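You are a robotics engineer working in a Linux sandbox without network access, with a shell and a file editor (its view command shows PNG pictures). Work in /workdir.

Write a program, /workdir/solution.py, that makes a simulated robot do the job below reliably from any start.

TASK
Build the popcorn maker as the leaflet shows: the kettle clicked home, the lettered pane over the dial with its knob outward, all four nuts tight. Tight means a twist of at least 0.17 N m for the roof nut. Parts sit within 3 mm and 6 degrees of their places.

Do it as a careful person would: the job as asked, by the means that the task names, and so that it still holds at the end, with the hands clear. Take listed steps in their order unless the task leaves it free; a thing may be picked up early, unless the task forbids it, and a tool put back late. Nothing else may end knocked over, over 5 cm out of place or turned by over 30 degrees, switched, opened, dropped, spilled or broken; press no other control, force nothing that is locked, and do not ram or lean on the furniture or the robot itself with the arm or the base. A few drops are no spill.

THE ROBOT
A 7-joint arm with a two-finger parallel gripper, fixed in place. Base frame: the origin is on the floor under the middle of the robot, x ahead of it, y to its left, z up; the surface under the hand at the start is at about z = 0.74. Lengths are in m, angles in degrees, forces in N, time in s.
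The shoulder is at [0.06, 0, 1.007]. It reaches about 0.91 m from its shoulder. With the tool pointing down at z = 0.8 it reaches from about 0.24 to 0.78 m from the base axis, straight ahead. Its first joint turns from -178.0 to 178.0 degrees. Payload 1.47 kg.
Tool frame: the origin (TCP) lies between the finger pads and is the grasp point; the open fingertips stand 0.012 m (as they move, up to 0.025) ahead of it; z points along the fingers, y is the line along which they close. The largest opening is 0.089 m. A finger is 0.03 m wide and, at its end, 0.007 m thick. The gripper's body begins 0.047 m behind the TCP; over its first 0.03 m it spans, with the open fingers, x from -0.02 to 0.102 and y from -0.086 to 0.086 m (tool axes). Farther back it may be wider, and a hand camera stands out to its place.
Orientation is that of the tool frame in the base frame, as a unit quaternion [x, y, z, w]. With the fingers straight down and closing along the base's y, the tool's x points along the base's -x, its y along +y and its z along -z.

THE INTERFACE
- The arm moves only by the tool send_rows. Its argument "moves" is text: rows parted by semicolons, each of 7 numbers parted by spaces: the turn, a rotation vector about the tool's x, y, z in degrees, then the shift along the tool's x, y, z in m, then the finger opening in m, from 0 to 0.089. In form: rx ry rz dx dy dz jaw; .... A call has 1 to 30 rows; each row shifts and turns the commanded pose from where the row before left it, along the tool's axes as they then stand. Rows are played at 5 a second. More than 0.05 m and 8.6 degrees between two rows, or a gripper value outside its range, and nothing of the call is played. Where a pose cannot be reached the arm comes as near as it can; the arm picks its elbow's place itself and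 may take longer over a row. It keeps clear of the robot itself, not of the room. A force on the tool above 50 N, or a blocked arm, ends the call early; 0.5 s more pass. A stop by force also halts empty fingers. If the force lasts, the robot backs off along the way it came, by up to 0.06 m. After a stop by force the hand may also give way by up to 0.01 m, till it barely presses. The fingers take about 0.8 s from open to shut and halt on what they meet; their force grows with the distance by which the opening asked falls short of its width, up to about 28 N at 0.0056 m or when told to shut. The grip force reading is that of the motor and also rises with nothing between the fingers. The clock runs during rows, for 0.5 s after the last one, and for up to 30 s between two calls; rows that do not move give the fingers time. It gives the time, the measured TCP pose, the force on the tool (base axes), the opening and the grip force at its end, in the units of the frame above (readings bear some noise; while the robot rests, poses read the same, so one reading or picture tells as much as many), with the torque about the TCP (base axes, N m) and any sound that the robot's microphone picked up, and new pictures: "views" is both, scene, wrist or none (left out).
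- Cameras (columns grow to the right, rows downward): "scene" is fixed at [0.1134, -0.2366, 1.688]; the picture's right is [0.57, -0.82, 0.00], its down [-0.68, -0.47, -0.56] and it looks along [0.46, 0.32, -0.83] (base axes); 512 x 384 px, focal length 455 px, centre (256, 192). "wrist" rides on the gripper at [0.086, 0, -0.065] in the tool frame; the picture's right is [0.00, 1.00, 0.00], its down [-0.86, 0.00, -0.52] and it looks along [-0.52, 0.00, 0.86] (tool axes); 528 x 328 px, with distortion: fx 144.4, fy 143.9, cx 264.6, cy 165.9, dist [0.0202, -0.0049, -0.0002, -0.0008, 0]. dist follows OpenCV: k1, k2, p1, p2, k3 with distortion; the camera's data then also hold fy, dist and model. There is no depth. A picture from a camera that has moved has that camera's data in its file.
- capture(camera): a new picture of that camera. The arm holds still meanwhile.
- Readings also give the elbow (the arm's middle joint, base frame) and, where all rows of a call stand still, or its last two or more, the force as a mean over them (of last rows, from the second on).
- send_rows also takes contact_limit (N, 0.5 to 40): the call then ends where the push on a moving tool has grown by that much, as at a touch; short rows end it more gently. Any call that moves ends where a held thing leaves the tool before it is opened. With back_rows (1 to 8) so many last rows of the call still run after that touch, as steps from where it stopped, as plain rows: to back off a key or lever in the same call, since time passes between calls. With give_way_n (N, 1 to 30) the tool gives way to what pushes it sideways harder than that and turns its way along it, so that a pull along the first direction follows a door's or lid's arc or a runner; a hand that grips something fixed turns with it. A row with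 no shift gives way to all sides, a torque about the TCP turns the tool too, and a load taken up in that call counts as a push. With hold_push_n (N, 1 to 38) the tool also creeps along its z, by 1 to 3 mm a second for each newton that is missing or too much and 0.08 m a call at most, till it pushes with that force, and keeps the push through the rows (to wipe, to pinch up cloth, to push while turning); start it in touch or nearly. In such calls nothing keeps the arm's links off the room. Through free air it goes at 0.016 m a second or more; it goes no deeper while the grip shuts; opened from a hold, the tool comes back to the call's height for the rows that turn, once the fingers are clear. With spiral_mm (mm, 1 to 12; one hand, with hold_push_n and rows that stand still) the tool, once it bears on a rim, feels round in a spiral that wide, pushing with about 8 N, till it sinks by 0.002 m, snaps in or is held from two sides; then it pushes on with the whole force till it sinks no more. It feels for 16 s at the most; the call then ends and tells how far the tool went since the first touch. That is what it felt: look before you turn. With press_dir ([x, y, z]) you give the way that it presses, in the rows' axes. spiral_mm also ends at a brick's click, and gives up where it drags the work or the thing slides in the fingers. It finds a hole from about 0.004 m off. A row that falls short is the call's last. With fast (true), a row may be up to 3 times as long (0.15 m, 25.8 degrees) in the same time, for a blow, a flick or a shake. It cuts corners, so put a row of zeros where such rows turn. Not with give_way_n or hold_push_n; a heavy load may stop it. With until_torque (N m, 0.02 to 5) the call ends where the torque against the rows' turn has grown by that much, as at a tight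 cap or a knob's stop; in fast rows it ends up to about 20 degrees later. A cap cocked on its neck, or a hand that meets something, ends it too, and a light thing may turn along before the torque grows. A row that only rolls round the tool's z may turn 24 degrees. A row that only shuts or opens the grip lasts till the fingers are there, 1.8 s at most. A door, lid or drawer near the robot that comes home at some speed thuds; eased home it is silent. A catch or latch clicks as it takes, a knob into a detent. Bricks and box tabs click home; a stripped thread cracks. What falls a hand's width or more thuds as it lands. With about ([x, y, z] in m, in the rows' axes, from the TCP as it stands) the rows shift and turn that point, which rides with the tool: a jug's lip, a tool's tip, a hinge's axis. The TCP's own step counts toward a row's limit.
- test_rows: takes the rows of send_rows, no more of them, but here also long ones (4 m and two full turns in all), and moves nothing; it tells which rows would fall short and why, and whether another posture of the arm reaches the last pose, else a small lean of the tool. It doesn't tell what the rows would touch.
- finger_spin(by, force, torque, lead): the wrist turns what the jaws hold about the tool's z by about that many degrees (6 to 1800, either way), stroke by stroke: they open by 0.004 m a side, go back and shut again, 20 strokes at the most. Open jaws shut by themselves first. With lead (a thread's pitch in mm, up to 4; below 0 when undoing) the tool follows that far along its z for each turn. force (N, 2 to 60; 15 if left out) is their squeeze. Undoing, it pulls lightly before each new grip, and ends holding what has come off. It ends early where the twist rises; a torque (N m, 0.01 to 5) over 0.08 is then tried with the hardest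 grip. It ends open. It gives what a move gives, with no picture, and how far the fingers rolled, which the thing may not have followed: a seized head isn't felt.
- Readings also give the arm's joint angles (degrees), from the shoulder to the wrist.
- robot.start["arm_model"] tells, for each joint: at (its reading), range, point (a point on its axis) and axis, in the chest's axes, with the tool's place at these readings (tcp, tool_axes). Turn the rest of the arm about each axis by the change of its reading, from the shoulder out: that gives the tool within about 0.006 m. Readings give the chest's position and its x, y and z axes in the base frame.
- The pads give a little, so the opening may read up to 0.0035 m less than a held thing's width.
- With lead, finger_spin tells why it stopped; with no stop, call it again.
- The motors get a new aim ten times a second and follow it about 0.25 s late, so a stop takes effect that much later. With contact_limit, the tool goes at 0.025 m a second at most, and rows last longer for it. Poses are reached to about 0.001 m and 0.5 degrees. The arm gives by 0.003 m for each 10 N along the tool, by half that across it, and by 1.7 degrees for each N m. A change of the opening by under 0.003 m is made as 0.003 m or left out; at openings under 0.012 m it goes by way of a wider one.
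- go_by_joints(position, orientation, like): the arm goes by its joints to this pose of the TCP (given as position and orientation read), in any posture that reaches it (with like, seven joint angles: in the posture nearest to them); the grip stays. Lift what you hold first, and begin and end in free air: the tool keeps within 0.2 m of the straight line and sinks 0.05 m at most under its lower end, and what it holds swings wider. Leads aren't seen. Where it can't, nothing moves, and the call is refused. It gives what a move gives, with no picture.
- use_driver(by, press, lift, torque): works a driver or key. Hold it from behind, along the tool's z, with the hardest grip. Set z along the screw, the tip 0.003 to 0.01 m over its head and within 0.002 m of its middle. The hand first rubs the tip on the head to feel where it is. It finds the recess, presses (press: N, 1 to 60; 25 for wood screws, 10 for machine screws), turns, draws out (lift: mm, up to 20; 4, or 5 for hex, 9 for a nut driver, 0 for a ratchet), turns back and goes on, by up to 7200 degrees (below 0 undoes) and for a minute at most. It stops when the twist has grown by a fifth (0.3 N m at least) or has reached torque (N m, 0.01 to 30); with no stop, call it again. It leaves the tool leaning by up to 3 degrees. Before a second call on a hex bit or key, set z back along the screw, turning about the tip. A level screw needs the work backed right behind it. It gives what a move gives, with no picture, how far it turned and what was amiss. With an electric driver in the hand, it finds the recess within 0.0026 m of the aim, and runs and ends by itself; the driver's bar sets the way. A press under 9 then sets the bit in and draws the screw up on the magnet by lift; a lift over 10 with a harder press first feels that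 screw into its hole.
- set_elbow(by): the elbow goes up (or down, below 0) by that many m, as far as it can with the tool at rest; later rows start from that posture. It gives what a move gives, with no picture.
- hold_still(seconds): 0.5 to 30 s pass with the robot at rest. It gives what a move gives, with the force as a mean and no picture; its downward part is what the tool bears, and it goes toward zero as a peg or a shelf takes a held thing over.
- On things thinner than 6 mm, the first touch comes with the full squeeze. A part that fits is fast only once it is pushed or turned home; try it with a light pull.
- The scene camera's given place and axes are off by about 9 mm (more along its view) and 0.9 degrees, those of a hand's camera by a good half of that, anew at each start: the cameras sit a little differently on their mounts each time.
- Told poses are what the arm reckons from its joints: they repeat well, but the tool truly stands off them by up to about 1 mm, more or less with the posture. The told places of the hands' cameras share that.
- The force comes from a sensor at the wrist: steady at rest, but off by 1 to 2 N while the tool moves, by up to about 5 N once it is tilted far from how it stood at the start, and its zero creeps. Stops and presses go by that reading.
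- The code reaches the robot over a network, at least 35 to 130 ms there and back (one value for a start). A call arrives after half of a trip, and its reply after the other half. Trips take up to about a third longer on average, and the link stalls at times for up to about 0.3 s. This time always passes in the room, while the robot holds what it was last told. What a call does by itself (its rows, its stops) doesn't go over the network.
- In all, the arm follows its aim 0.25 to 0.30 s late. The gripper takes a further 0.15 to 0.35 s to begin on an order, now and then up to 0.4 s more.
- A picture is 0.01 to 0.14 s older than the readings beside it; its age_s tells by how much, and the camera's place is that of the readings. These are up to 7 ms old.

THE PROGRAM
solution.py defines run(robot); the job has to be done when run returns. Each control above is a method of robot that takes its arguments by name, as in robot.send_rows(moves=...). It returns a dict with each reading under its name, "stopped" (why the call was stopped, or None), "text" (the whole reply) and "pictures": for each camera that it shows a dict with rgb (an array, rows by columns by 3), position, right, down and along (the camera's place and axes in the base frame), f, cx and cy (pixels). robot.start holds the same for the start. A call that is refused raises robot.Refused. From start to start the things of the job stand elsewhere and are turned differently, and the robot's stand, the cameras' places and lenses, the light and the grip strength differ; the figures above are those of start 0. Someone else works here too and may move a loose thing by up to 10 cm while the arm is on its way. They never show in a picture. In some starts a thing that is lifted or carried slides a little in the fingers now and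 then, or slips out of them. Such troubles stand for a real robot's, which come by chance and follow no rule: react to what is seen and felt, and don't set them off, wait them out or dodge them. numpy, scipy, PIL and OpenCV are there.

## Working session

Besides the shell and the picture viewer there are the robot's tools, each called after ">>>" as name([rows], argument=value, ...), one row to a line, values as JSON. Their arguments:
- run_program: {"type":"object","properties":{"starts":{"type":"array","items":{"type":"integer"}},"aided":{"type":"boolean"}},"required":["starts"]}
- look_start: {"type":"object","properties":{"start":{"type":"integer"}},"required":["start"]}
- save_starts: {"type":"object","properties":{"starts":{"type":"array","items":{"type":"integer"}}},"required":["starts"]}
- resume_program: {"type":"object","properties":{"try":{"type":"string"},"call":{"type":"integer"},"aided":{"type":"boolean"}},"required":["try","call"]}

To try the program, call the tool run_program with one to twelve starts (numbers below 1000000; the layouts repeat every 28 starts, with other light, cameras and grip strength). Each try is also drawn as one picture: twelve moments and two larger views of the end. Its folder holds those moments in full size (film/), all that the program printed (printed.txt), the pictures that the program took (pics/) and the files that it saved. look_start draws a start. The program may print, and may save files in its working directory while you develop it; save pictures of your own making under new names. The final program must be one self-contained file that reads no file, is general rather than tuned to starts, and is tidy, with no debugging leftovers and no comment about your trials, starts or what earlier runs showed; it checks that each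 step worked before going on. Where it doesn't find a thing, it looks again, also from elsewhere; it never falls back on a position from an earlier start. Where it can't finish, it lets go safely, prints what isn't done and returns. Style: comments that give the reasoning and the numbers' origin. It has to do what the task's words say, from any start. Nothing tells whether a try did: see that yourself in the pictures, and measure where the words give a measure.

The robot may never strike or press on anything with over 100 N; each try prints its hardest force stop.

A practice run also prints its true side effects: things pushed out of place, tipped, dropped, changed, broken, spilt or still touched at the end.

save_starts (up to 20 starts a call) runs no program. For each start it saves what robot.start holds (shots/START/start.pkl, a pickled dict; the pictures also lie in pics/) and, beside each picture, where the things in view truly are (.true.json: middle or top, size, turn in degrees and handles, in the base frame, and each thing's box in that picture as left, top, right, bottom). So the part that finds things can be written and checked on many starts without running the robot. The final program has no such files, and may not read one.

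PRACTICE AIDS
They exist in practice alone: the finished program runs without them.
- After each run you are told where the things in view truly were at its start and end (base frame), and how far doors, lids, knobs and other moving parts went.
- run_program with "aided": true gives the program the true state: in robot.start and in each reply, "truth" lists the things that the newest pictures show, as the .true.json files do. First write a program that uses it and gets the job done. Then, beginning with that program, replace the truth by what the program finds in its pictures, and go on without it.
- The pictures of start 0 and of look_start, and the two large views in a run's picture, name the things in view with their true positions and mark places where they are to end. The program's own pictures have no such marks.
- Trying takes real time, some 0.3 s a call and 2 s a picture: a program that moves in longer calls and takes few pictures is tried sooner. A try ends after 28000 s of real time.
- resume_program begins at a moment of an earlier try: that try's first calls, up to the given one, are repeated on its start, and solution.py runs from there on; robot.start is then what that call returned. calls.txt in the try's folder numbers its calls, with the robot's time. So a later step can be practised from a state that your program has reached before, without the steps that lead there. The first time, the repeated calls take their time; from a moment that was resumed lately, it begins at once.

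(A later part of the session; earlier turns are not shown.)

```bash
cd /workdir && cat dev/p7_look.py dev/p7b_move.py
```

```text
# ---------------------------------------------------------------------------- looking

KIT = {ROOF: 1, CATCHER: 1, POST: 4, RACK: 4, KETTLE: 1, LID: 1, NUT: 4, STIRRER: 1, PANE: 3,
       HATCH: 1}


def nearest_views(views, place, count=4):
    point = place + MAT * Z
    shown = [view for view in views if view.shows(view.project([point]))[0]]
    return sorted(shown or views, key=lambda view: flat_distance(view.camera.p, point))[:count]


class Bench(Hand):
    """Knows where everything is, and looks again when it is not."""

    def __init__(self, robot):
        super().__init__(robot)
        self.base = None
        self.surveys = 0
        self.drawn = 0.0  # how far the base has been slid

    def overview(self):
        """Eight pictures that cover the table; each time from somewhat different places."""
        self.start_afresh()
        self.arm.jaw, offset = OPEN, 0.06 * ((self.surveys + 1) % 3 - 1)
        self.surveys += 1
        _DEV['tag'] = 'survey'  #dev
        across = np.array([0.44, 0.20, -0.04, -0.28]) + offset
        return ([self.look(np.array([0.50, y, 1.09]), 0, 8) for y in across]
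                + [self.look(np.array([0.69, y, 1.09]), 0, 25) for y in across[::-1]])

    def calibrate(self, views):
        """Fits the base and the camera's mount together to pictures with the hand turned."""
        base, mount = self.base.pose, self.mount
        _DEV['tag'] = 'calibrate'  #dev
        azimuth = heading_of(base.p - SHOULDER)
        close = [self.look(base.p + out * level(azimuth + way) + 0.24 * Z, azimuth + way, lean)
                 for way, lean, out in ((100, 0, 0.11), (50, 28, 0), (0, 0, 0.08), (-50, 28, 0),
                                        (-100, 0, 0.11))]
        # First only the deck's rim, which cannot be mistaken; then its sockets too.
        for edges, reaches in ((base_outline(Z)[:64], (12, 10, 8, 6, 4)),
                               (base_outline(Z), (2, 1.5, 1.2))):
            def model(x, fresh):
                seen = placed(edges, moved(base, x[:6], Pose(base.p)))
                return [(view.mount_at(mount + x[6:]), seen) for view in close]

            x, quality = fit_edges(model, (0.01, 0.01, 0.004, 0, 0, 3, 0.01, 0.01, 0.01, 1, 1, 1),
                                   reaches)
            base, mount = moved(base, x[:6], Pose(base.p)), mount + x[6:]
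        log('cal', base, mount, quality)  #dev
        if quality < 0.6:
            raise Failed("the pictures of the base do not agree")
        self.base.pose, self.mount = base, mount
        for view in views + close:
            view.mount_at(mount).mask_hand()
        return close

    def move_base(self, pose):
        change = pose @ self.base.pose.inverse()
        for part in self.parts:
            if part.built:
                part.pose = change @ part.pose

    def find_base(self, views):
        survey = Survey(views)
        floor = self.floor or Floor(survey)
        place = survey.candidates(BASE, 1)[0]
        score, base = recognise(nearest_views(views, place), [BASE], place, floor)
        if score < 0.15:  # before its calibration the camera may be off by some pixels
            raise Failed("the base was not found")
        return base.pose

    def front_view(self, base):
        """A picture of the base's near face, which the others show only at a glancing angle."""
        toward_robot = level(heading_of(SHOULDER - base.p))
        face = base.p + 0.08 * toward_robot - 0.025 * Z
        return self.look_at(face[None], face + 0.12 * toward_robot + 0.22 * Z)

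    def regain_base(self, views):
        """Looks closely for the base where it stood, and failing that all over the table."""
        stood = self.base.pose
        with contextlib.suppress(Failed):
            return self.measure_base(self.close_looks(self.base))
        try:
            pose = self.find_base(views)
            self.move_base(toward_dial(views + [self.front_view(pose)], pose))
            self.measure_base(self.close_looks(self.base))
        except Failed:
            self.move_base(stood)
            raise

    def survey(self):
        """Looks over the table and finds all that is not built in yet."""
        views = self.overview()
        if self.floor is None:
            self.base = Part(BASE, self.find_base(views))
            self.base.built, self.parts = True, [self.base]
            views += self.calibrate(views)
            views.append(self.front_view(self.base.pose))
            self.base.pose = toward_dial(views, self.base.pose)
            self.floor = Floor(Survey(views))
            self.pegs = self.floor.pose(PEGS)
            self.leaflet = leaflet_points(self.maps(views), self.floor)
        elif self.base_likeness(nearest_views(views, self.base.pose.p * (1, 1, 0))) < 0.4:
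            self.regain_base(views)
        self.find_parts(views)
        self.arm.correct_heights(MAT + DECK - self.base.pose.p[2])
        self.move_base(self.base.pose.at_height(MAT + DECK))
        self.lost = False

    def maps(self, views):
        """Maps that end 0.1 m beside the mat: farther out are other people's things."""
        reach = np.array([0.0, self.floor.HALF[1] + 0.1])
        middle = self.floor.pose.p[:2]
        return Survey(views, middle - reach - (0.38, 0), middle + reach + (0.28, 0))

    def wanted(self, *sorts):
        """How many parts of these sorts are not built in yet."""
        return (sum(KIT[sort] for sort in sorts)
                - sum(part.built and part.sort in sorts for part in self.parts))

    def find_parts(self, views):
        self.parts = [part for part in self.parts if part.built or part.astray()]
        survey = self.maps(views)
        roof = self.floor.roof = None if self.wanted(ROOF) else self.base.pose + 0.1255 * Z
        under_roof = [part for part in self.parts if roof and part.sort is not NUT]
        for sort in (ROOF, CATCHER, POST, RACK, KETTLE, LID, NUT):
            sorts = [sort]
            if sort is NUT:
                # Other brass would confuse the search for the small parts.
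                sorts = [small for small in SMALL if self.wanted(small)]
                for view, part in itertools.product(views, self.parts):
                    if part.sort is POST:
                        view.hide(part.pose(corners([(-0.012, -0.012, 0), (0.012, 0.012, 0.126)])))
                survey = self.maps(views)
            count, spare = self.wanted(*sorts), 6 if sort is POST else 3
            taken = [part for part in self.parts if not (part in under_roof or part.astray())]
            places = survey.candidates(sort, count + spare, taken, roof) if count else []
            found = [recognise(nearest_views(views, place), sorts, place, self.floor)
                     for place in places]
            for score, part in sorted(found, key=by_score):
                apart = [flat_distance(part.middle(), other.middle()) > 0.015 for other in taken]
                if count and score > 0.3 and all(apart):
                    log('found', part.sort.name, part.pose, round(score, 2))  #dev
                    part.certainty = score
                    self.parts.append(part)
                    taken.append(part)
                    count -= 1
        for rack in self.free_racks(0.004, 0.012) if self.wanted(*PANES) else []:
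            pane = pane_in(nearest_views(views, rack.pose.p * (1, 1, 0), 6), rack.pose)
            # A clear pane is easily missed from afar, so only a close look may empty a rack.
            pane = pane or Part(PANE, rack.pose)
            pane.rack = rack
            self.parts.append(pane)

    def free_racks(self, aside, height, but=None):
        """The racks with no pane so near to the slot's sides, up to a height."""
        panes = [part for part in self.parts if part.sort in PANES and part is not but]
        return [rack for rack in self.parts if rack.sort is RACK
                and not any((np.abs(rack.pose.inverse()(pane.points())) < (0.065, aside, height))
                            .all(1).any() for pane in panes)]

    def close_looks(self, part):
        """Pictures of a part from three sides."""
        self.arm.jaw = OPEN
        self.withdraw()
        points = part.points()
        scale = 0.8 if part.sort in SMALL else 1.0
        over = part.middle() * (1, 1, 0) + (points[:, 2].max() + 0.135 * scale) * Z
        azimuth = heading_of(over - SHOULDER)
        offsets = [0.07 * scale * level(azimuth + way) for way in (60, -60, 180)]
        if part.astray():
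            offsets = [0.11 * level(azimuth + way) for way in (36, 108, 180, -108, -36)]
        elif part.sort in PANES:  # only its band shows well, and only from in front or behind
            points = points[points[:, 2] > points[:, 2].max() - 0.03]
            back = azimuth + wrap(part.pose.yaw + 90 - azimuth, 180)
            offsets = [0.08 * level(back + way) for way in (0, -160, 160)]
        _DEV['tag'] = 'close ' + part.sort.name  #dev
        return [self.look_at(points, over + offset) for offset in offsets]

    def spot(self, pane, views, reach):
        """Finds a fallen pane in pictures, within reach of where it is thought to be."""
        def hidden(eye):
            known = [patch for part in self.parts if part is not pane
                     for patch in patches(part, BANDS[pane.sort][0], eye)]
            return known + [self.leaflet] if len(self.leaflet) else known

        low, high = ([*(pane.middle()[:2] + way * np.array(reach)), z]
                     for way, z in ((-1, TABLE), (1, MAT + DECK + ROD_TOP + 0.01)))
        score, seen = stray_pane(views, pane.sort, low, high, hidden)
        log('spot', pane.sort.name, seen and (seen.middle(), seen.pose), round(score, 2))  #dev
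        for v in views[-5:] if seen else []: dbg('stray', v, placed(sheet_outline(BANDS[pane.sort][1], seen.pose.inverse()(v.camera.p)), seen.pose))  #dev
        if score > 0.25:
            points = seen.points()  # half its thickness keeps these off the floor
            pane.pose = seen.pose + max(0, *(self.floor.height(points) + 0.0015 - points[:, 2])) * Z
        return score

    def trace(self, pane):
        """Closes in on a fallen pane. False if it is nowhere about."""
        if not pane.certainty:
            # It may have struck the others; and their bands must not be taken for its own.
            for other in [part for part in self.parts if part.rack and not part.built]:
                if not self.inspect(other):
                    self.parts.remove(other)
        views = []
        for _ in range(3):
            thought = pane.middle()
            views = views[-5:] + self.close_looks(pane)
            score = self.spot(pane, views, (0.2, 0.2))
            if np.linalg.norm(pane.middle() - thought) < 0.04:
                break
        pane.certainty = float(score > 0.33)
        return score > 0.33

    def inspect(self, part):
        """Measures a loose part from near by. False if it is not where it was seen."""
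        if part.astray():
            return self.trace(part)
        views = self.close_looks(part)
        if part.sort in PANES:
            part.rack.pose = recognise(views, [RACK], part.rack.pose.p, self.floor)[1].pose
            seen = pane_in(views, part.rack.pose)
        else:
            sorts = list(filter(self.wanted, SMALL)) if part.sort in SMALL else [part.sort]
            score, seen = recognise(views, sorts, part.middle(), self.floor)
            log('inspect', seen.sort.name, seen.pose, round(score, 2), np.round((seen.middle() - part.middle()) * 1e3, 1))  #dev
            seen = seen if score > 0.4 else None
        if seen:
            part.sort, part.pose, part.certainty = seen.sort, seen.pose, 1.0
        for v in views: dbg(part.sort.name, v, placed(part.sort.outline(part.pose.inverse()(v.camera.p)), part.pose))  #dev
        return seen is not None

    def seek(self, sort, passed=()):
        """A loose part of a sort, other than those `passed` over, freshly measured."""
        kin = next((family for family in (SMALL, PANES) if sort in family), [sort])
        for attempt in range(2):
            if attempt:
                self.survey()
            loose = [part for part in self.parts
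                     if part.sort in kin and not part.built and part not in passed]
            # First a fallen pane, which may be in the way; then the farthest part, while it has
            # the most seats to choose from; then look-alikes.
            loose.sort(key=lambda part: -np.hypot(*part.pose.p[:2]) - part.astray()
                       if part.sort is sort else part.certainty)
            for part in loose:
                if part not in self.parts:
                    continue
                if not self.inspect(part):
                    self.parts.remove(part)
                    if PANE not in kin:
                        break  # it has been moved, and may now be in the way
                elif part.sort is sort:
                    return part
        if sort in PANES:  # it is in no rack, so it may lie anywhere
            views, pane = self.overview(), Part(sort, self.floor.pose)
            self.spot(pane, views, self.floor.HALF + (0.16, 0.1))
            self.parts.append(pane)
            if self.trace(pane):
                return pane
            self.parts.remove(pane)
        raise Failed(f"no {sort.name} was found")

    def base_edges(self):
        """The base's outline; once the roof is on, that hides the deck and takes its place."""
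        if not self.wanted(ROOF):
            return lambda eye: placed(roof_outline(eye), Pose(POST_TOP * Z))
        return base_outline

    def base_likeness(self, views):
        return likeness(views, self.base_edges(), self.base.pose)[0]

    def measure_base(self, views, sigma=0.003):
        pose, quality = fit_pose(views, self.base_edges(), self.base.pose,
                                 (sigma, sigma, 0, 0, 0, 600 * sigma))
        log('  base', pose, 'q', round(quality, 2), np.round((pose.p - self.base.pose.p) * 1e3, 1), round(wrap(pose.yaw - self.base.pose.yaw), 2))  #dev
        if quality < 0.25:
            self.lost = True
            raise Failed("the base is no longer where it was")
        self.move_base(pose)


# ---------------------------------------------------------------------------- moving things

# Places to try for a pane, along and across its slot, which takes it from about 1 mm off.
SEARCH = 0.001 * np.array([(0, 0), (1.2, 0), (-1.2, 0), (0, 1), (0, -1), (1.2, 1), (-1.2, -1),
                           (1.2, -1), (-1.2, 1), (2.5, 0), (-2.5, 0), (0, 2), (0, -2)])
ACROSS = 0.001 * np.array([0, 1, -1, 2, -2, 0.5, -0.5, 1.5, -1.5, 3, -3, 4, -4])

# A pane in a rack on one corner. That finds the slot even if the pane is held 0.02 m and
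# 10 degrees off; let go, it then sinks until its lower edge rests on the slot's end.
COCKED = Pose(-0.015 * X, turn(-20 * Y)) @ Pose(0.0585 * X)


def by_cost(way):
    return way[0]


def raised(pose, angle):
    """A pane that lies or leans, hinged up about its bottom edge."""
    return pose @ Pose(R=turn(-np.sign(pose.R[2, 1]) * angle * X))


def under_edge(pose, grip, gap, angle, pitch, depth):
    """The tool's pose with the top edge of a pane resting on its lower pad, `depth` from the tip.

    The pane is raised by `angle`, and the fingers lie as the pane would if raised by `pitch`.
    """
    side = np.sign(pose.R[2, 1])
    edge = raised(pose, angle)(grip.spot - 0.0015 * side * Y)
    pad = (tip_length(gap) - depth) * Z - gap / 2 * side * grip.tool.R[1, 1] * Y
    axes = raised(pose, pitch).R @ grip.tool.R
    return Pose(edge - axes @ pad, axes)


def swept(pose, angle, points):
    """Whether a pane would meet some points as it is raised by an angle."""
    x, y, z = pose.inverse()(points).T
    y = y * np.sign(pose.R[2, 1])
    return ((np.abs(x) < 0.0585) & (y > 0.005) & (np.hypot(y, z) < 0.119)
            & (np.degrees(np.arctan2(y, z)) < angle)).any()


def scoops(pose, grip):
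    """Ways to get the lower finger under a pane's top edge and raise it into the grip.

    Each is a cost, an opening, the tool's poses, and the angle by which the pane is raised.
    """
    for pitch, depth in itertools.product((20, 35, 45, 55), (0.011, 0.007, 0.0035)):
        gap = 0.013 + (depth + 0.004) * np.tan(np.radians(pitch))
        stages = [(0, depth), *((pitch * k / 6, depth + 0.002) for k in range(1, 7)), (pitch, 0.022)]
        # A little past the edge, in case the pane slides away before it rides up.
        path = [under_edge(pose, grip, gap, angle, pitch, far) + -0.002 * pose.R[:, 2]
                for angle, far in stages]
        path.insert(0, path[0] + 0.02 * pose.R[:, 2])
        yield pitch / 30 + 0.012 / depth, gap, path, pitch


class Mover(Bench):
    """Brings parts that lie badly to where the hand can take them well."""

    def free_spots(self, part, site):
        """A few flat places within easy reach that have room for the hand round them."""
        spots = flat_grid((0.38, -0.45), (0.62, 0.45), 0.02).reshape(-1, 3)
        spots = spots[(np.abs(self.floor.beyond(spots)) > part.sort.radius + 0.012)
                      & (np.abs(np.hypot(*spots.T[:2]) - 0.52) < 0.1)
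                      & (np.abs(spots[:, 1] - self.floor.pose.p[1]) < self.floor.HALF[1])
                      & (beside(site, spots) > 0.11)]
        taken = self.obstacles(but=part)
        room = np.array([flat_distance(taken, spot).min() for spot in spots]) - part.sort.radius
        cost = flat_distance(spots, part.middle()) - 5 * np.minimum(room, 0.08)
        chosen = []
        for spot in spots[np.argsort(cost)]:
            if all(flat_distance(spot, other) > 0.06 for other in chosen):
                chosen.append(spot)
        return chosen[:8]

    def lying_goals(self, part, spots):
        """Ways to lay a part on its side so that it can then be stood up."""
        sort, others, goals = part.sort, self.obstacles(but=part), []
        spots = [spot for spot in spots if flat_distance(spot, part.middle()) > 0.03]
        ways = itertools.product(spots, (-120, -90, 90, 120), sort.righting)
        for spot, way, grip in ways:
            axes = turn((heading_of(spot) + way + 90) * Z)
            pose = self.floor.rest(sort, spot, axes @ turn(90 * X))
            if (flat_distance(others, spot).min() > sort.height / 2 + 0.015
                    and self.drawback(pose @ grip.tool, grip.width + 0.016, others, 0.05) < 4):
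                goals.append(pose if part.pose.tilt < 150
                             else self.floor.rest(sort, spot, axes @ turn(105 * X)))
        return goals

    def shift(self, part, site):
        """Stands a part on a free flat spot, or else lays it there turned. False if it cannot."""
        sort, spots = part.sort, self.free_spots(part, site)
        if part.pose.tilt > 150:  # it is round, so we are free to choose its yaw
            others = self.obstacles(but=part)
            part.pose = min((part.pose @ upright((0, 0, 0), yaw) for yaw in ROUND),
                            key=lambda pose: self.drawback(pose @ TIPPING_GRIP.tool, 0.041, others, 0.05))
        standing = [self.floor.rest(sort, spot, turn(yaw * Z)) for spot in spots for yaw in ROUND]
        options, ends = [(standing, sort.all_grips)], [part.pose]
        if part.pose.tilt > 30:
            options.append((self.lying_goals(part, spots), sort.all_grips))
            if sort is POST:  # its two ends are alike
                ends.append(part.pose @ Pose(sort.height * Z, turn(180 * X)))
        if sort is NUT:
            as_it_lies = [self.floor.rest(sort, spot, turn(yaw * Z) @ part.pose.R)
                          for spot in spots for yaw in ROUND]
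            options += [(as_it_lies, snatching_grips(part, ahead)) for ahead in (0.003, -0.003)]
        for (goals, grips), pose in itertools.product(options, ends):
            part.pose = pose
            choice = self.plan(part, goals, grips, 0.02)
            if choice:
                self.pick(part, choice[0])
                self.set_down(choice[1])
                self.release()
                return True
        return False

    def rake(self, part):
        """Pushes a part that the hand cannot get at to where it can, with a post as a rake."""
        arm, sort, post = self.arm, part.sort, self.seek(POST)
        others, beyond = self.obstacles(but=part), self.floor.beyond
        for way, heading in itertools.product((0.06, 0.10, 0.14, 0.18), ROUND):
            ahead = level(heading)
            track = part.middle() + np.outer(spread(-sort.radius - 0.022, way), ahead)
            there = part.pose + way * ahead
            # Nothing may be in the way, and the part cannot be pushed up onto the mat.
            if (min(flat_distance(others, spot).min() for spot in track) < sort.radius + 0.01
                    or beyond(part.middle()) > max(0, beyond(track[-1]) + 0.003)
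                    or min(self.drawback(there @ grip.tool, grip.width + 0.016, others, 0.05)
                           for grip in sort.all_grips) > 2):
                continue
            starts = [self.floor.rest(POST, track[0], turn((heading + yaw) * Z)) for yaw in SQUARE]
            grip, start = self.plan(post, starts, POST.grips, 0.02) or (None, None)
            if grip and self.drawback(start @ grip.tool + way * ahead, 0.024, others, 0.02) < 9:
                self.pick(post, grip)
                self.set_down(start)
                arm.go(arm.aim + (self.floor.height(track, 0.012).max() - start.p[2] + 0.003) * Z)
                arm.push(arm.aim + (way + 0.012) * ahead, step=0.005, contact_limit=4)
                arm.go(arm.aim + -0.005 * ahead)
                part.pose = there
                return self.put_away()
        raise Failed(f"the hand cannot get at the {sort.name}")

    def enter_slot(self, goal, mouth, offsets):
        """Finds the slot for the held pane, `mouth` above its goal, by touching lightly.

        Pressing and feeling round would not do: a push on one corner turns it in the fingers.
        """
        arm = self.arm
        for offset in offsets:
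            arm.go(arm.aim + 0.003 * Z)
            arm.settle(goal @ self.hold.inverse() + (offset + (mouth + 0.003) * Z),
                       point=self.hold.p, tries=4)
            arm.push(arm.aim + -0.011 * Z, step=0.001, contact_limit=2)
            if self.above(goal) < mouth - 0.0025:
                log('  entered', offset)  #dev
                return True
        return False

    def stand_for(self, pane, tool, width):
        """The cheapest way to park a pane with the tool at a pose in its frame.

        Gives the cost, its pose in a rack, a shift from there to just beside the rack, and the
        quarter turn with which it stands there.
        """
        choices, others = [(np.inf, None, None, None)], self.obstacles(but=pane)
        for rack, end, face, spin in itertools.product(self.free_racks(0.015, 0.2, but=pane),
                                                       QUARTERS[::2], QUARTERS[::2], SPINS):
            stand = rack.pose @ end @ COCKED @ face
            there = stand @ spin @ tool
            turns = 1 - (abs(spin.R[2, 2]) if pane.sort is PANE else spin.R[2, 2])
            cost = self.drawback(there, width + 0.006, others, 0.05) + 5 * turns + stand.p[0]
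            for aside in np.outer((0.014, -0.014), stand.R[:, 1]) if cost < np.inf else []:
                choices.append((cost + self.drawback(there + aside, width, others, 0.05) / 2
                                + 4 * self.mishandled(there), stand, aside, spin))
        return min(choices, key=by_cost)

    def park(self):
        """Stands the held pane in a rack, as near to the right way up as the hand can."""
        arm, pane = self.arm, self.held
        _, stand, aside, spin = self.stand_for(pane, self.hold.inverse(), self.grip.width)
        if stand is None:
            raise Failed(f"no rack can take the {pane.sort.name}")
        self.hold = self.hold @ spin.inverse()
        tool = stand @ self.hold.inverse()
        log('park', stand, tool)  #dev
        self.misses.append(tool)
        # How low it hangs from the fingers is felt first, on the mat beside the rack.
        self.travel(tool + aside + (RACK.height + pane.sort.slide) * Z)
        if arm.push(tool + aside + -0.02 * Z, contact_limit=2):
            raise Failed(f"the {pane.sort.name} does not reach the mat")
        mouth = self.above(stand) + RACK.height
        log('  hangs', round(self.above(stand) * 1e3, 1))  #dev
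        arm.go(arm.aim + RACK.height * Z)
        if not self.enter_slot(stand, mouth, np.outer(ACROSS, stand.R[:, 1])):
            raise Failed(f"the {pane.sort.name} does not go into a rack")
        arm.push(arm.aim + -RACK.height * Z, contact_limit=2)
        self.misses.pop()
        self.hold, pane.rack = self.hold @ spin, None
        self.release()

    def put_away(self):
        """Sets the held part down where it is safe: a pane in a rack, others on a free spot."""
        arm, part = self.arm, self.held
        arm.push(self.above_all(arm.aim), step=0.005, contact_limit=10)
        if part.sort in PANES:
            return self.park()
        self.watch_held()
        goals = [self.floor.rest(part.sort, spot, turn(yaw * Z))
                 for spot in self.free_spots(part, self.base.pose) for yaw in ROUND]
        others, gap = self.obstacles(), self.grip.width + 0.006
        self.set_down(min(goals, key=lambda goal: self.drawback(goal @ self.hold.inverse(), gap,
                                                                others, 0.03)))
        self.release()

    def alight(self, tool, gap):
        """Comes down to a pose close above the floor; if it touches, it stays just off it."""
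        arm = self.arm
        self.misses.append(tool)
        arm.jaw = gap
        self.travel(tool + 0.025 * Z)
        if not arm.push(tool + -0.001 * Z, contact_limit=2):
            if arm.tool.p[2] > tool.p[2] + 0.003:
                raise Failed("the fingers came down on something")
            arm.go(arm.aim + 0.0005 * Z)
        log('  alight', round((arm.tool.p[2] - tool.p[2]) * 1e3, 1))  #dev

    def scoop(self, pane, grip, gap, path):
        """Raises a pane's edge on the lower finger until it lies in the grip, and lifts it."""
        arm = self.arm
        self.alight(path[0], gap)
        # Whatever stops one of these steps has only come sooner than thought.
        for last, pose in zip(path, path[1:]):
            arm.push(Pose(arm.aim.p + pose.p - last.p, pose.R), step=0.004, contact_limit=5)
        _DEV['tag'] = 'scooped'; self.snap()  #dev
        arm.grip(0)
        if not 0.001 < arm.gap < 0.006:
            raise Failed(f"the fingers missed the {pane.sort.name}")
        self.misses.pop()
        self.held, self.grip, self.hold, self.sighted = pane, grip, grip.tool.inverse(), None
        arm.loaded = True
        arm.push(arm.aim + 0.05 * Z, step=0.005, contact_limit=8)

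    def retrieve(self, pane):
        """Takes up a pane that lies, leans or stands turned, and parks it. False if it cannot."""
        others, best, choice = self.obstacles(but=pane), np.inf, None
        others = others[flat_distance(others, pane.middle()) < 0.4]
        grips = list(itertools.product(SPINS, EDGE_GRIPS + CORNER_GRIPS))
        grips += [(Pose(), grip) for grip in KNOB_GRIPS if pane.sort is HATCH]
        for spin, grip in grips:
            frame = pane.pose @ spin  # the edge to be gripped is this frame's top
            tool = frame @ grip.tool
            if clearance(tool, grip.width, others) < 0.001:
                continue  # the fingers would shut on something else as well
            ways = [(self.path_cost([tool + 0.045 * rise(tool), tool], grip.width + 0.016, others)
                     + 4 * self.mishandled(tool), functools.partial(self.pick, pane, grip))]
            if grip in EDGE_GRIPS and abs(frame.R[2, 1]) > 0.2:
                ways += [(cost + self.path_cost(path[:2] + path[2::2], gap, others)
                          + 4 * self.mishandled(path[0]),
                          functools.partial(self.scoop, pane, grip, gap, path))
                         for cost, gap, path, pitch in scoops(frame, grip)
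                         if not swept(frame, pitch, others)]
            cost, way = min(ways, key=by_cost)
            if cost < best:
                cost += self.stand_for(pane, spin @ grip.tool, grip.width)[0]
            if cost < best:
                best, choice = cost, (spin, way)
        log('retrieve', round(best, 2), choice and (choice[1].func.__name__, pane.pose @ choice[0] @ choice[1].args[1].tool, choice[1].args[1].spot, choice[1].args[2:3]))  #dev
        if choice is None:
            return False
        spin, take = choice
        pane.pose, pane.rack = pane.pose @ spin, None
        take()
        self.hold = self.hold @ spin.inverse()
        self.park()
        return True
```

```bash
cd /workdir && cat dev/p8_job.py
```

```text
# ---------------------------------------------------------------------------- the job

RODS = [quarter((ROD, ROD, 0)) for quarter in QUARTERS]

# The leaflet's steps, each with its seats in the base's frame, whose x axis points to the
# dial. The heights are those at which the parts rest when they are home.
STEPS = [(CATCHER, [Pose()]),
         (KETTLE, [Pose(0.028 * Z)]),
         (STIRRER, [Pose(0.040 * Z)]),
         (LID, [Pose(0.070 * Z)]),
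         (POST, [Pose(rod - 0.004 * Z) for rod in RODS]),
         (PANE, [upright(ROD * level(side), side - 90) for side in (90, 180, 270)]),
         (HATCH, [upright(ROD * X, -90)]),
         (ROOF, [Pose(POST_TOP * Z)]),
         (NUT, [Pose(rod + 0.125 * Z) for rod in RODS])]


class Job(Mover):
    """Builds the parts in, one after another."""

    def site(self, parts=()):
        """Where to build: so near that the hand can stand upright over every rod."""
        def spare(pose):
            axes = hand_axes(heading_of(pose.p))
            return min(wrist_state(Pose(pose(rod + 0.17 * Z), axes))[0] for rod in RODS)

        base = self.base
        inward = -level(heading_of(base.pose.p - SHOULDER))
        front, way = max(base.points(), key=lambda point: point @ inward), 0.0
        # The base stays on the mat, well within 0.05 m of where it stood, and short of `parts`.
        while (spare(base.pose + way * inward) < 0.05 and way + self.drawn < 0.039
               and self.floor.beyond(front + way * inward) < -0.008
               and not any(self.in_the_way(part, base.pose + way * inward) for part in parts)):
            way += 0.004
        log('draw', way, spare(base.pose), spare(base.pose + way * inward))  #dev
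        return base.pose + (way if way > 0.01 else 0) * inward

    def in_the_way(self, part, site):
        now, then = (beside(pose, part.points()).min() for pose in (self.base.pose, site))
        return then < min(0.012, now - 0.001)

    def prepare(self):
        """Clears the site, and slides the base there by its pedestal."""
        arm, base, site = self.arm, self.base, self.site()
        for part in self.parts[1:]:
            # Nuts come last, when the maker stands tall. Beside it the hand then needs 0.07 m,
            # and more for a nut that lies, which only a close look tells.
            gap = beside(site, part.middle())
            if not (self.in_the_way(part, site) or part.sort in SMALL and gap < 0.105):
                continue
            if not self.inspect(part):
                self.lost = True
                raise Failed(f"the {part.sort.name} is no longer where it was")
            if self.in_the_way(part, site) or part.sort is NUT and (gap < 0.07 or part.pose.tilt > 4):
                self.shift(part, site)
        goal = self.site(self.parts[1:])
        way = goal.p - base.pose.p
        if not way.any():
            return
        choice = self.plan(base, [goal], BASE.grips, 0.02)
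        if choice is None:
            raise Failed("the hand cannot get at the base")
        self.approach(base, choice[0])
        self.close_on(base, choice[0])
        self.drawn += np.linalg.norm(way)
        # Aiming a little higher takes weight off its feet, so that it slides and does not tip.
        arm.push(arm.aim + 0.005 * Z)
        arm.push(arm.aim + way, step=0.005)
        arm.push(arm.aim + -0.005 * Z)
        self.release()
        base.pose = goal
        self.measure_base(self.close_looks(base))

    def fetch(self, sort, vacant):
        """Picks up a part so that it can go into a vacant seat. Gives its pose in that seat."""
        seats = [seat @ upright((0, 0, 0), yaw) for seat in vacant for yaw in sort.yaws]
        passed = []  # parts that the hand cannot get at, perhaps until a neighbour is gone
        for _ in range(10):
            part = self.seek(sort, passed)
            goals = [self.base.pose @ each for each in seats]
            # How a tipped part sits in the fingers is too uncertain for fitting it.
            steady = sort in PANES or part.pose.tilt < 4
            choice = steady and self.plan(part, goals, sort.grips, sort.stroke)
            if choice:
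                self.pick(part, choice[0])
                return seats[goals.index(choice[1])]
            if self.retrieve(part) if sort in PANES else self.shift(part, self.base.pose):
                continue
            passed.append(part)
            if len(passed) < len(vacant):
                continue
            if sort is POST or not self.wanted(POST):
                break
            self.rake(part)
            passed.clear()
        raise Failed(f"the {sort.name} cannot be taken so that it fits")

    def line_up(self, seat):
        """Holds the part over the mouth of its seat, by a fresh look at both."""
        sort = self.held.sort
        hover = (sort.stroke + sort.slide) * Z
        self.travel(within_reach(self.base.pose @ seat @ self.hold.inverse() + hover), rest=1)
        _DEV['tag'] = 'hover ' + sort.name  #dev
        view = self.watch_held()
        if sort is not ROOF:  # the roof hides the deck
            self.measure_base([view], 0.0005)
        tool = self.base.pose @ seat @ self.hold.inverse()
        if self.drawback(tool, self.grip.width + 0.004, self.obstacles(), sort.stroke) == np.inf:
            raise Failed(f"the {sort.name} has slid too far in the fingers")
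        self.arm.go(within_reach(tool + hover))

    def enter(self, goal):
        """Brings the held part from above into the mouth of its seat, or onto its rim."""
        arm, stroke = self.arm, self.held.sort.stroke
        tool = goal @ self.hold.inverse() + stroke * Z
        if arm.push(tool + 0.004 * Z, step=0.004, contact_limit=3):
            arm.settle(tool + 0.004 * Z, point=self.hold.p, tries=4)
            return arm.push(arm.aim + -0.009 * Z, step=0.0015, contact_limit=2)
        return False

    def gauge(self, goal):
        """Feels how a pane has slid and turned in the fingers, by touching it on two rods."""
        arm, edge, clear = self.arm, [], self.held.sort.slide * Z
        for end in (-1, 1):
            tool = goal @ Pose((0.018 * end, 0, ROD_TOP)) @ self.hold.inverse()
            arm.go(within_reach(tool + clear))
            if all(arm.push(tool + z * Z, step=0.0015, contact_limit=2) for z in (0.015, -0.010)):
                raise Failed(f"the {self.held.sort.name} misses the rods")
            edge.append((arm.tool @ self.hold).inverse()(goal((ROD * end, 0, ROD_TOP))))
            arm.go(arm.aim + 0.005 * Z, within_reach(tool + clear))
        (x, _, z), rise_of_middle = edge[1] - edge[0], np.mean(edge, 0)[2]
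        swing = np.array([0, 0, 0, 0, -np.degrees(np.arctan(z / x)), 0])
        log('  gauge', round(rise_of_middle * 1e3, 1), round(swing[4], 2))  #dev
        self.hold = moved(self.hold @ Pose(rise_of_middle * Z), swing,
                          Pose(self.grip.pads, self.hold.R))

    def wiggle(self):
        """Presses lightly and turns the part to and fro, for its corners to find their way."""
        tool, axis = self.arm.aim, Pose((self.arm.aim @ self.hold).p)
        poses = [moved(tool, np.array([0, 0, 0, 0, 0, yaw]), axis)
                 for yaw in (1, 2, 3, 2, 1, 0, -1, -2, -3, -2, -1, 0)]
        self.arm.play(poses, hold_push_n=3, press_dir=(-tool.R[2]).tolist())

    def lower(self, goal):
        """Pushes the held part down, gently, feeling round if it sticks. True if it seems home."""
        arm, sort = self.arm, self.held.sort
        # A long part that stops a little short may only have slid, and cannot fall from there.
        slack = sort.slide if sort.stroke > 0.1 else 0.0025
        remedies = [lambda: self.feel(3, spiral=3), self.wiggle, lambda: self.feel(3, spiral=5)]
        for _ in range(12):
            left = self.above(goal)
            log('  above', round(left * 1e3, 1), 'side', np.round(((arm.tool @ self.hold).p - goal.p)[:2] * 1e3, 1))  #dev
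            arm.push(arm.aim + -(left + 0.003) * Z, step=0.004 if left > 0.02 else 0.002,
                     contact_limit=5)
            stuck = self.above(goal) > left - 0.002
            if stuck and self.above(goal) > slack:
                self.watch_held()
            if self.above(goal) < (slack if stuck else 0.0025):
                log('  home', round(self.above(goal) * 1e3, 1), 'side', np.round(((arm.tool @ self.hold).p - goal.p)[:2] * 1e3, 1))  #dev
                return True
            if stuck:
                if sort in PANES or not remedies:
                    break
                remedies.pop(0)()
        return False

    def insert(self, goal):
        """Takes the held part from above its seat down into it. True if it seems home."""
        sort = self.held.sort
        if sort in PANES:
            self.gauge(goal)
            self.arm.go(goal @ self.hold.inverse() + (ROD_TOP + 0.005) * Z)
            self.arm.push(self.arm.aim + -0.010 * Z, contact_limit=2)
            return self.enter_slot(goal, POST_TOP, SEARCH @ goal.R.T[:2]) and self.lower(goal)
        entered = self.enter(goal)
        if sort is NUT:
            return self.screw_down(goal)
        if not entered and self.above(goal) > max(0.0025, sort.stroke - 0.006):
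            self.feel(3, spiral=3)
        return self.lower(goal)

    def lift_out(self, goal):
        rest = self.held.sort.stroke + 0.015 - self.above(goal)
        if rest > 0 and not self.arm.push(self.arm.aim + rest * Z, step=0.004, contact_limit=10):
            raise Failed(f"the {self.held.sort.name} is stuck")

    def excess(self, part):
        """How far a part stands above where it is thought to be, felt with the shut fingers."""
        # On the pin in the kettle, on the catcher's wall, and else on top. One fingertip does
        # it, so that nothing wedges between the two; at a post their edge passes by the rod.
        spots = {KETTLE: 0.036 * Z, CATCHER: self.grip.spot + 0.008 * Z}
        felt = self.touch(part.pose(spots.get(part.sort, part.sort.height * Z)),
                          0.021 * X if part.sort is POST else 0.0035 * Y)
        if felt is None:
            self.lost = True
            raise Failed(f"the {part.sort.name} is not in its place")
        return felt

    def click(self):
        """Presses the kettle, which the shut fingers touch, until it is heard to snap home."""
        for force in (24, 32):  # its catch takes about 20 N
            if "snap" not in self.arm.sounds:
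                self.feel(force)
        return "snap" in self.arm.sounds

    def screw_down(self, goal):
        """Spins the held nut, which rests on its rod, until it is tight."""
        arm = self.arm
        log('  nut rests', round(self.above(goal) * 1e3, 1))  #dev
        self.feel(3, spiral=3)  # else it may fall off the rod when the fingers first open
        log('  nut rests', round(self.above(goal) * 1e3, 1))  #dev
        # On its thread a nut rests 0.006 m above its seat, and on the rod's end 0.008 m.
        if not 0.002 < self.above(goal) < (0.009 if "two sides" in str(arm.stopped) else 0.0072):
            return False
        arm.loaded = False  # the fingers let go between strokes
        # It takes about six turns, and a call ends after two and a half. The pitch is 1 mm.
        # The twist asked is half as much again as the 0.17 N m needed.
        for _ in range(5):
            arm.call("finger_spin", by=1440, lead=1.0, torque=0.25, force=15)
            if arm.stopped:
                break
        if "on nothing" in str(arm.stopped):
            self.lost = True
            raise Failed("a nut fell off its rod")
        if "torque asked" not in str(arm.stopped):
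            self.unscrew()
        return True

    def unscrew(self):
        """Takes off a nut that has not taken the thread, or has seized on its way."""
        arm = self.arm
        for _ in range(4):
            arm.loaded = False
            arm.call("finger_spin", by=-1440, lead=-1.0, torque=0.5, force=15)
            # The call ends with the fingers open, unless they hold what has come off.
            arm.loaded = 0.001 < arm.gap < self.grip.width + 0.002
            if arm.loaded:
                break
        raise Failed("a nut does not screw down")

    def build_in(self, sort, vacant):
        """Puts one part into one of the vacant seats, and strikes that off the list."""
        seat = self.fetch(sort, vacant)
        part, arm, inside = self.held, self.arm, False
        for _ in range(3):
            if not inside:
                self.line_up(seat)
            goal = self.base.pose @ seat
            arm.sounds.clear()
            if not (self.lower(goal) if inside else self.insert(goal)):
                self.lift_out(goal)
                inside = False
                continue
            self.release()
            part.pose = goal + (part.pose(self.grip.spot) - goal(self.grip.spot)) * (1, 1, 0)
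            excess = self.excess(part)
            home = excess < 0.004 and self.click() if sort is KETTLE else excess < 0.002
            arm.go(arm.aim + 0.02 * Z, step=0.01)
            if home:
                if sort is not KETTLE:  # which was felt before its click
                    arm.correct_heights(-np.clip(excess, -0.002, 0.002) / 2)
                part.pose, part.built = goal, True
                vacant.remove(min(vacant, key=lambda each: flat_distance(each.p, seat.p)))
                return
            part.pose = part.pose + excess * Z
            arm.grip(self.grip.width + 0.006)
            self.close_on(part, self.grip)
            inside = sort.stroke > 0.1
            if sort is NUT:
                self.unscrew()
            elif inside:
                self.wiggle()
            else:
                self.lift_out(goal)
        raise Failed(f"the {sort.name} does not go home")

    def let_go(self):
        """Frees the hand and takes it up clear."""
        arm = self.arm
        if self.held and self.held is not self.base and arm.loaded and arm.gap > 0.001:
            try:
                self.put_away()
            except Failed:
                # Whatever is below, it is better set on that than dropped.
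                arm.loaded, self.lost = False, True
                arm.push(arm.aim.at_height(TABLE + 0.03), step=0.005, contact_limit=3)
        if self.held and self.held.sort in PANES:  # it lies somewhere below
            self.held.pose = upright(arm.tool.p * (1, 1, 0) + MAT * Z)
            self.held.rack, self.held.certainty = None, 0.0
        self.held, arm.loaded = None, False
        arm.grip(min(OPEN, arm.gap + 0.008))
        arm.push(arm.aim + 0.03 * Z, step=0.005, contact_limit=10)
        self.withdraw()

    def attempt(self, step, *arguments):
        """Tries a step a few times, looking afresh after each mishap."""
        for again in range(5):
            try:
                if again:
                    self.let_go()
                if self.lost or again > 1:
                    self.survey()
                step(*arguments)
                return True
            except (Failed, self.arm.robot.Refused) as mishap:
                print(f"Mishap: {mishap}.")
                log('MISHAP', mishap)  #dev
        return False


def run(robot):
    job = Job(robot)
    left = [(sort, list(seats)) for sort, seats in STEPS]
    left = job.restore(left)  #dev
    if job.attempt(job.prepare):
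        job.checkpoint(left)  #dev
        while left and job.attempt(job.build_in, *left[0]):
            left = [(sort, vacant) for sort, vacant in left if vacant]
            job.checkpoint(left)  #dev
    try:
        job.let_go()
    except (Failed, robot.Refused) as mishap:
        print(f"The hand may not be clear: {mishap}.")
    if left:
        print("Not built in: " + ", ".join(f"{len(seats)} {sort.name}" for sort, seats in left) + ".")
    else:
        print("The popcorn maker is built.")
#<dev
import pickle as _pk, glob as _gl, traceback as _tb
_SORTS = {s.name: s for s in (BASE, CATCHER, KETTLE, STIRRER, LID, POST, RACK, PANE, HATCH, ROOF, NUT)}
def _checkpoint(s, left):
    k = 17 - sum(len(v) for _, v in left); log('=== done', k, left and left[0][0].name); P = lambda p: (p.p, p.R)
    _pk.dump(dict(k=k, left=[(q.name, [P(x) for x in v]) for q, v in left], t=s.arm.reply['time'], tcp=s.arm.tool.p, mount=s.mount, aim=P(s.arm.aim), jaw=s.arm.jaw, call=_DEV['call'], floor=P(s.floor.pose), leaflet=s.leaflet, sag=s.arm.sag, surveys=s.surveys,
        parts=[(p.sort.name, P(p.pose), p.built, s.parts.index(p.rack) if p.rack in s.parts else None) for p in s.parts]), open(f"ck_{k:02d}_c{_DEV['call']}.pkl", 'wb'))
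def _restore(s, left):
    if s.arm.reply['time'] < 1: return left
    for f in sorted(_gl.glob('/workdir/runs/*/ck_*.pkl'))[::-1]:
        d = _pk.load(open(f, 'rb'))
        if 'floor' in d and abs(d['t'] - s.arm.reply['time']) < 0.3 and np.allclose(d['tcp'], s.arm.tool.p + d.get('sag', 0) * Z, atol=3e-4):
            s.arm.correct_heights(d.get('sag', 0))
            s.mount, s.arm.aim, s.arm.jaw, _DEV['call'], s.leaflet, s.surveys, s.drawn = d['mount'], Pose(*d['aim']), d['jaw'], d['call'], d['leaflet'], d['surveys'], 1
            s.lost = False; s.floor = Floor.__new__(Floor); s.floor.pose = Pose(*d['floor']); s.pegs = s.floor.pose(PEGS); s.leaflet = s.leaflet[s.leaflet[:, 0] > 0.7]
            s.parts = [Part(_SORTS[n], Pose(*p)) for n, p, _, _ in d['parts']]
            for part, (_, _, built, rack) in zip(s.parts, d['parts']):
                part.built = built
                if rack is not None: part.rack = s.parts[rack]
            s.base = s.parts[0]; return [(_SORTS[n], [Pose(*x) for x in v]) for n, v in d['left']]
    raise Exception('no checkpoint')
Job.checkpoint, Job.restore, _run = _checkpoint, _restore, run
def run(robot):
    try: _run(robot)
    except Exception: log(_tb.format_exc()); print(_tb.format_exc()[-200:])
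#>dev
```

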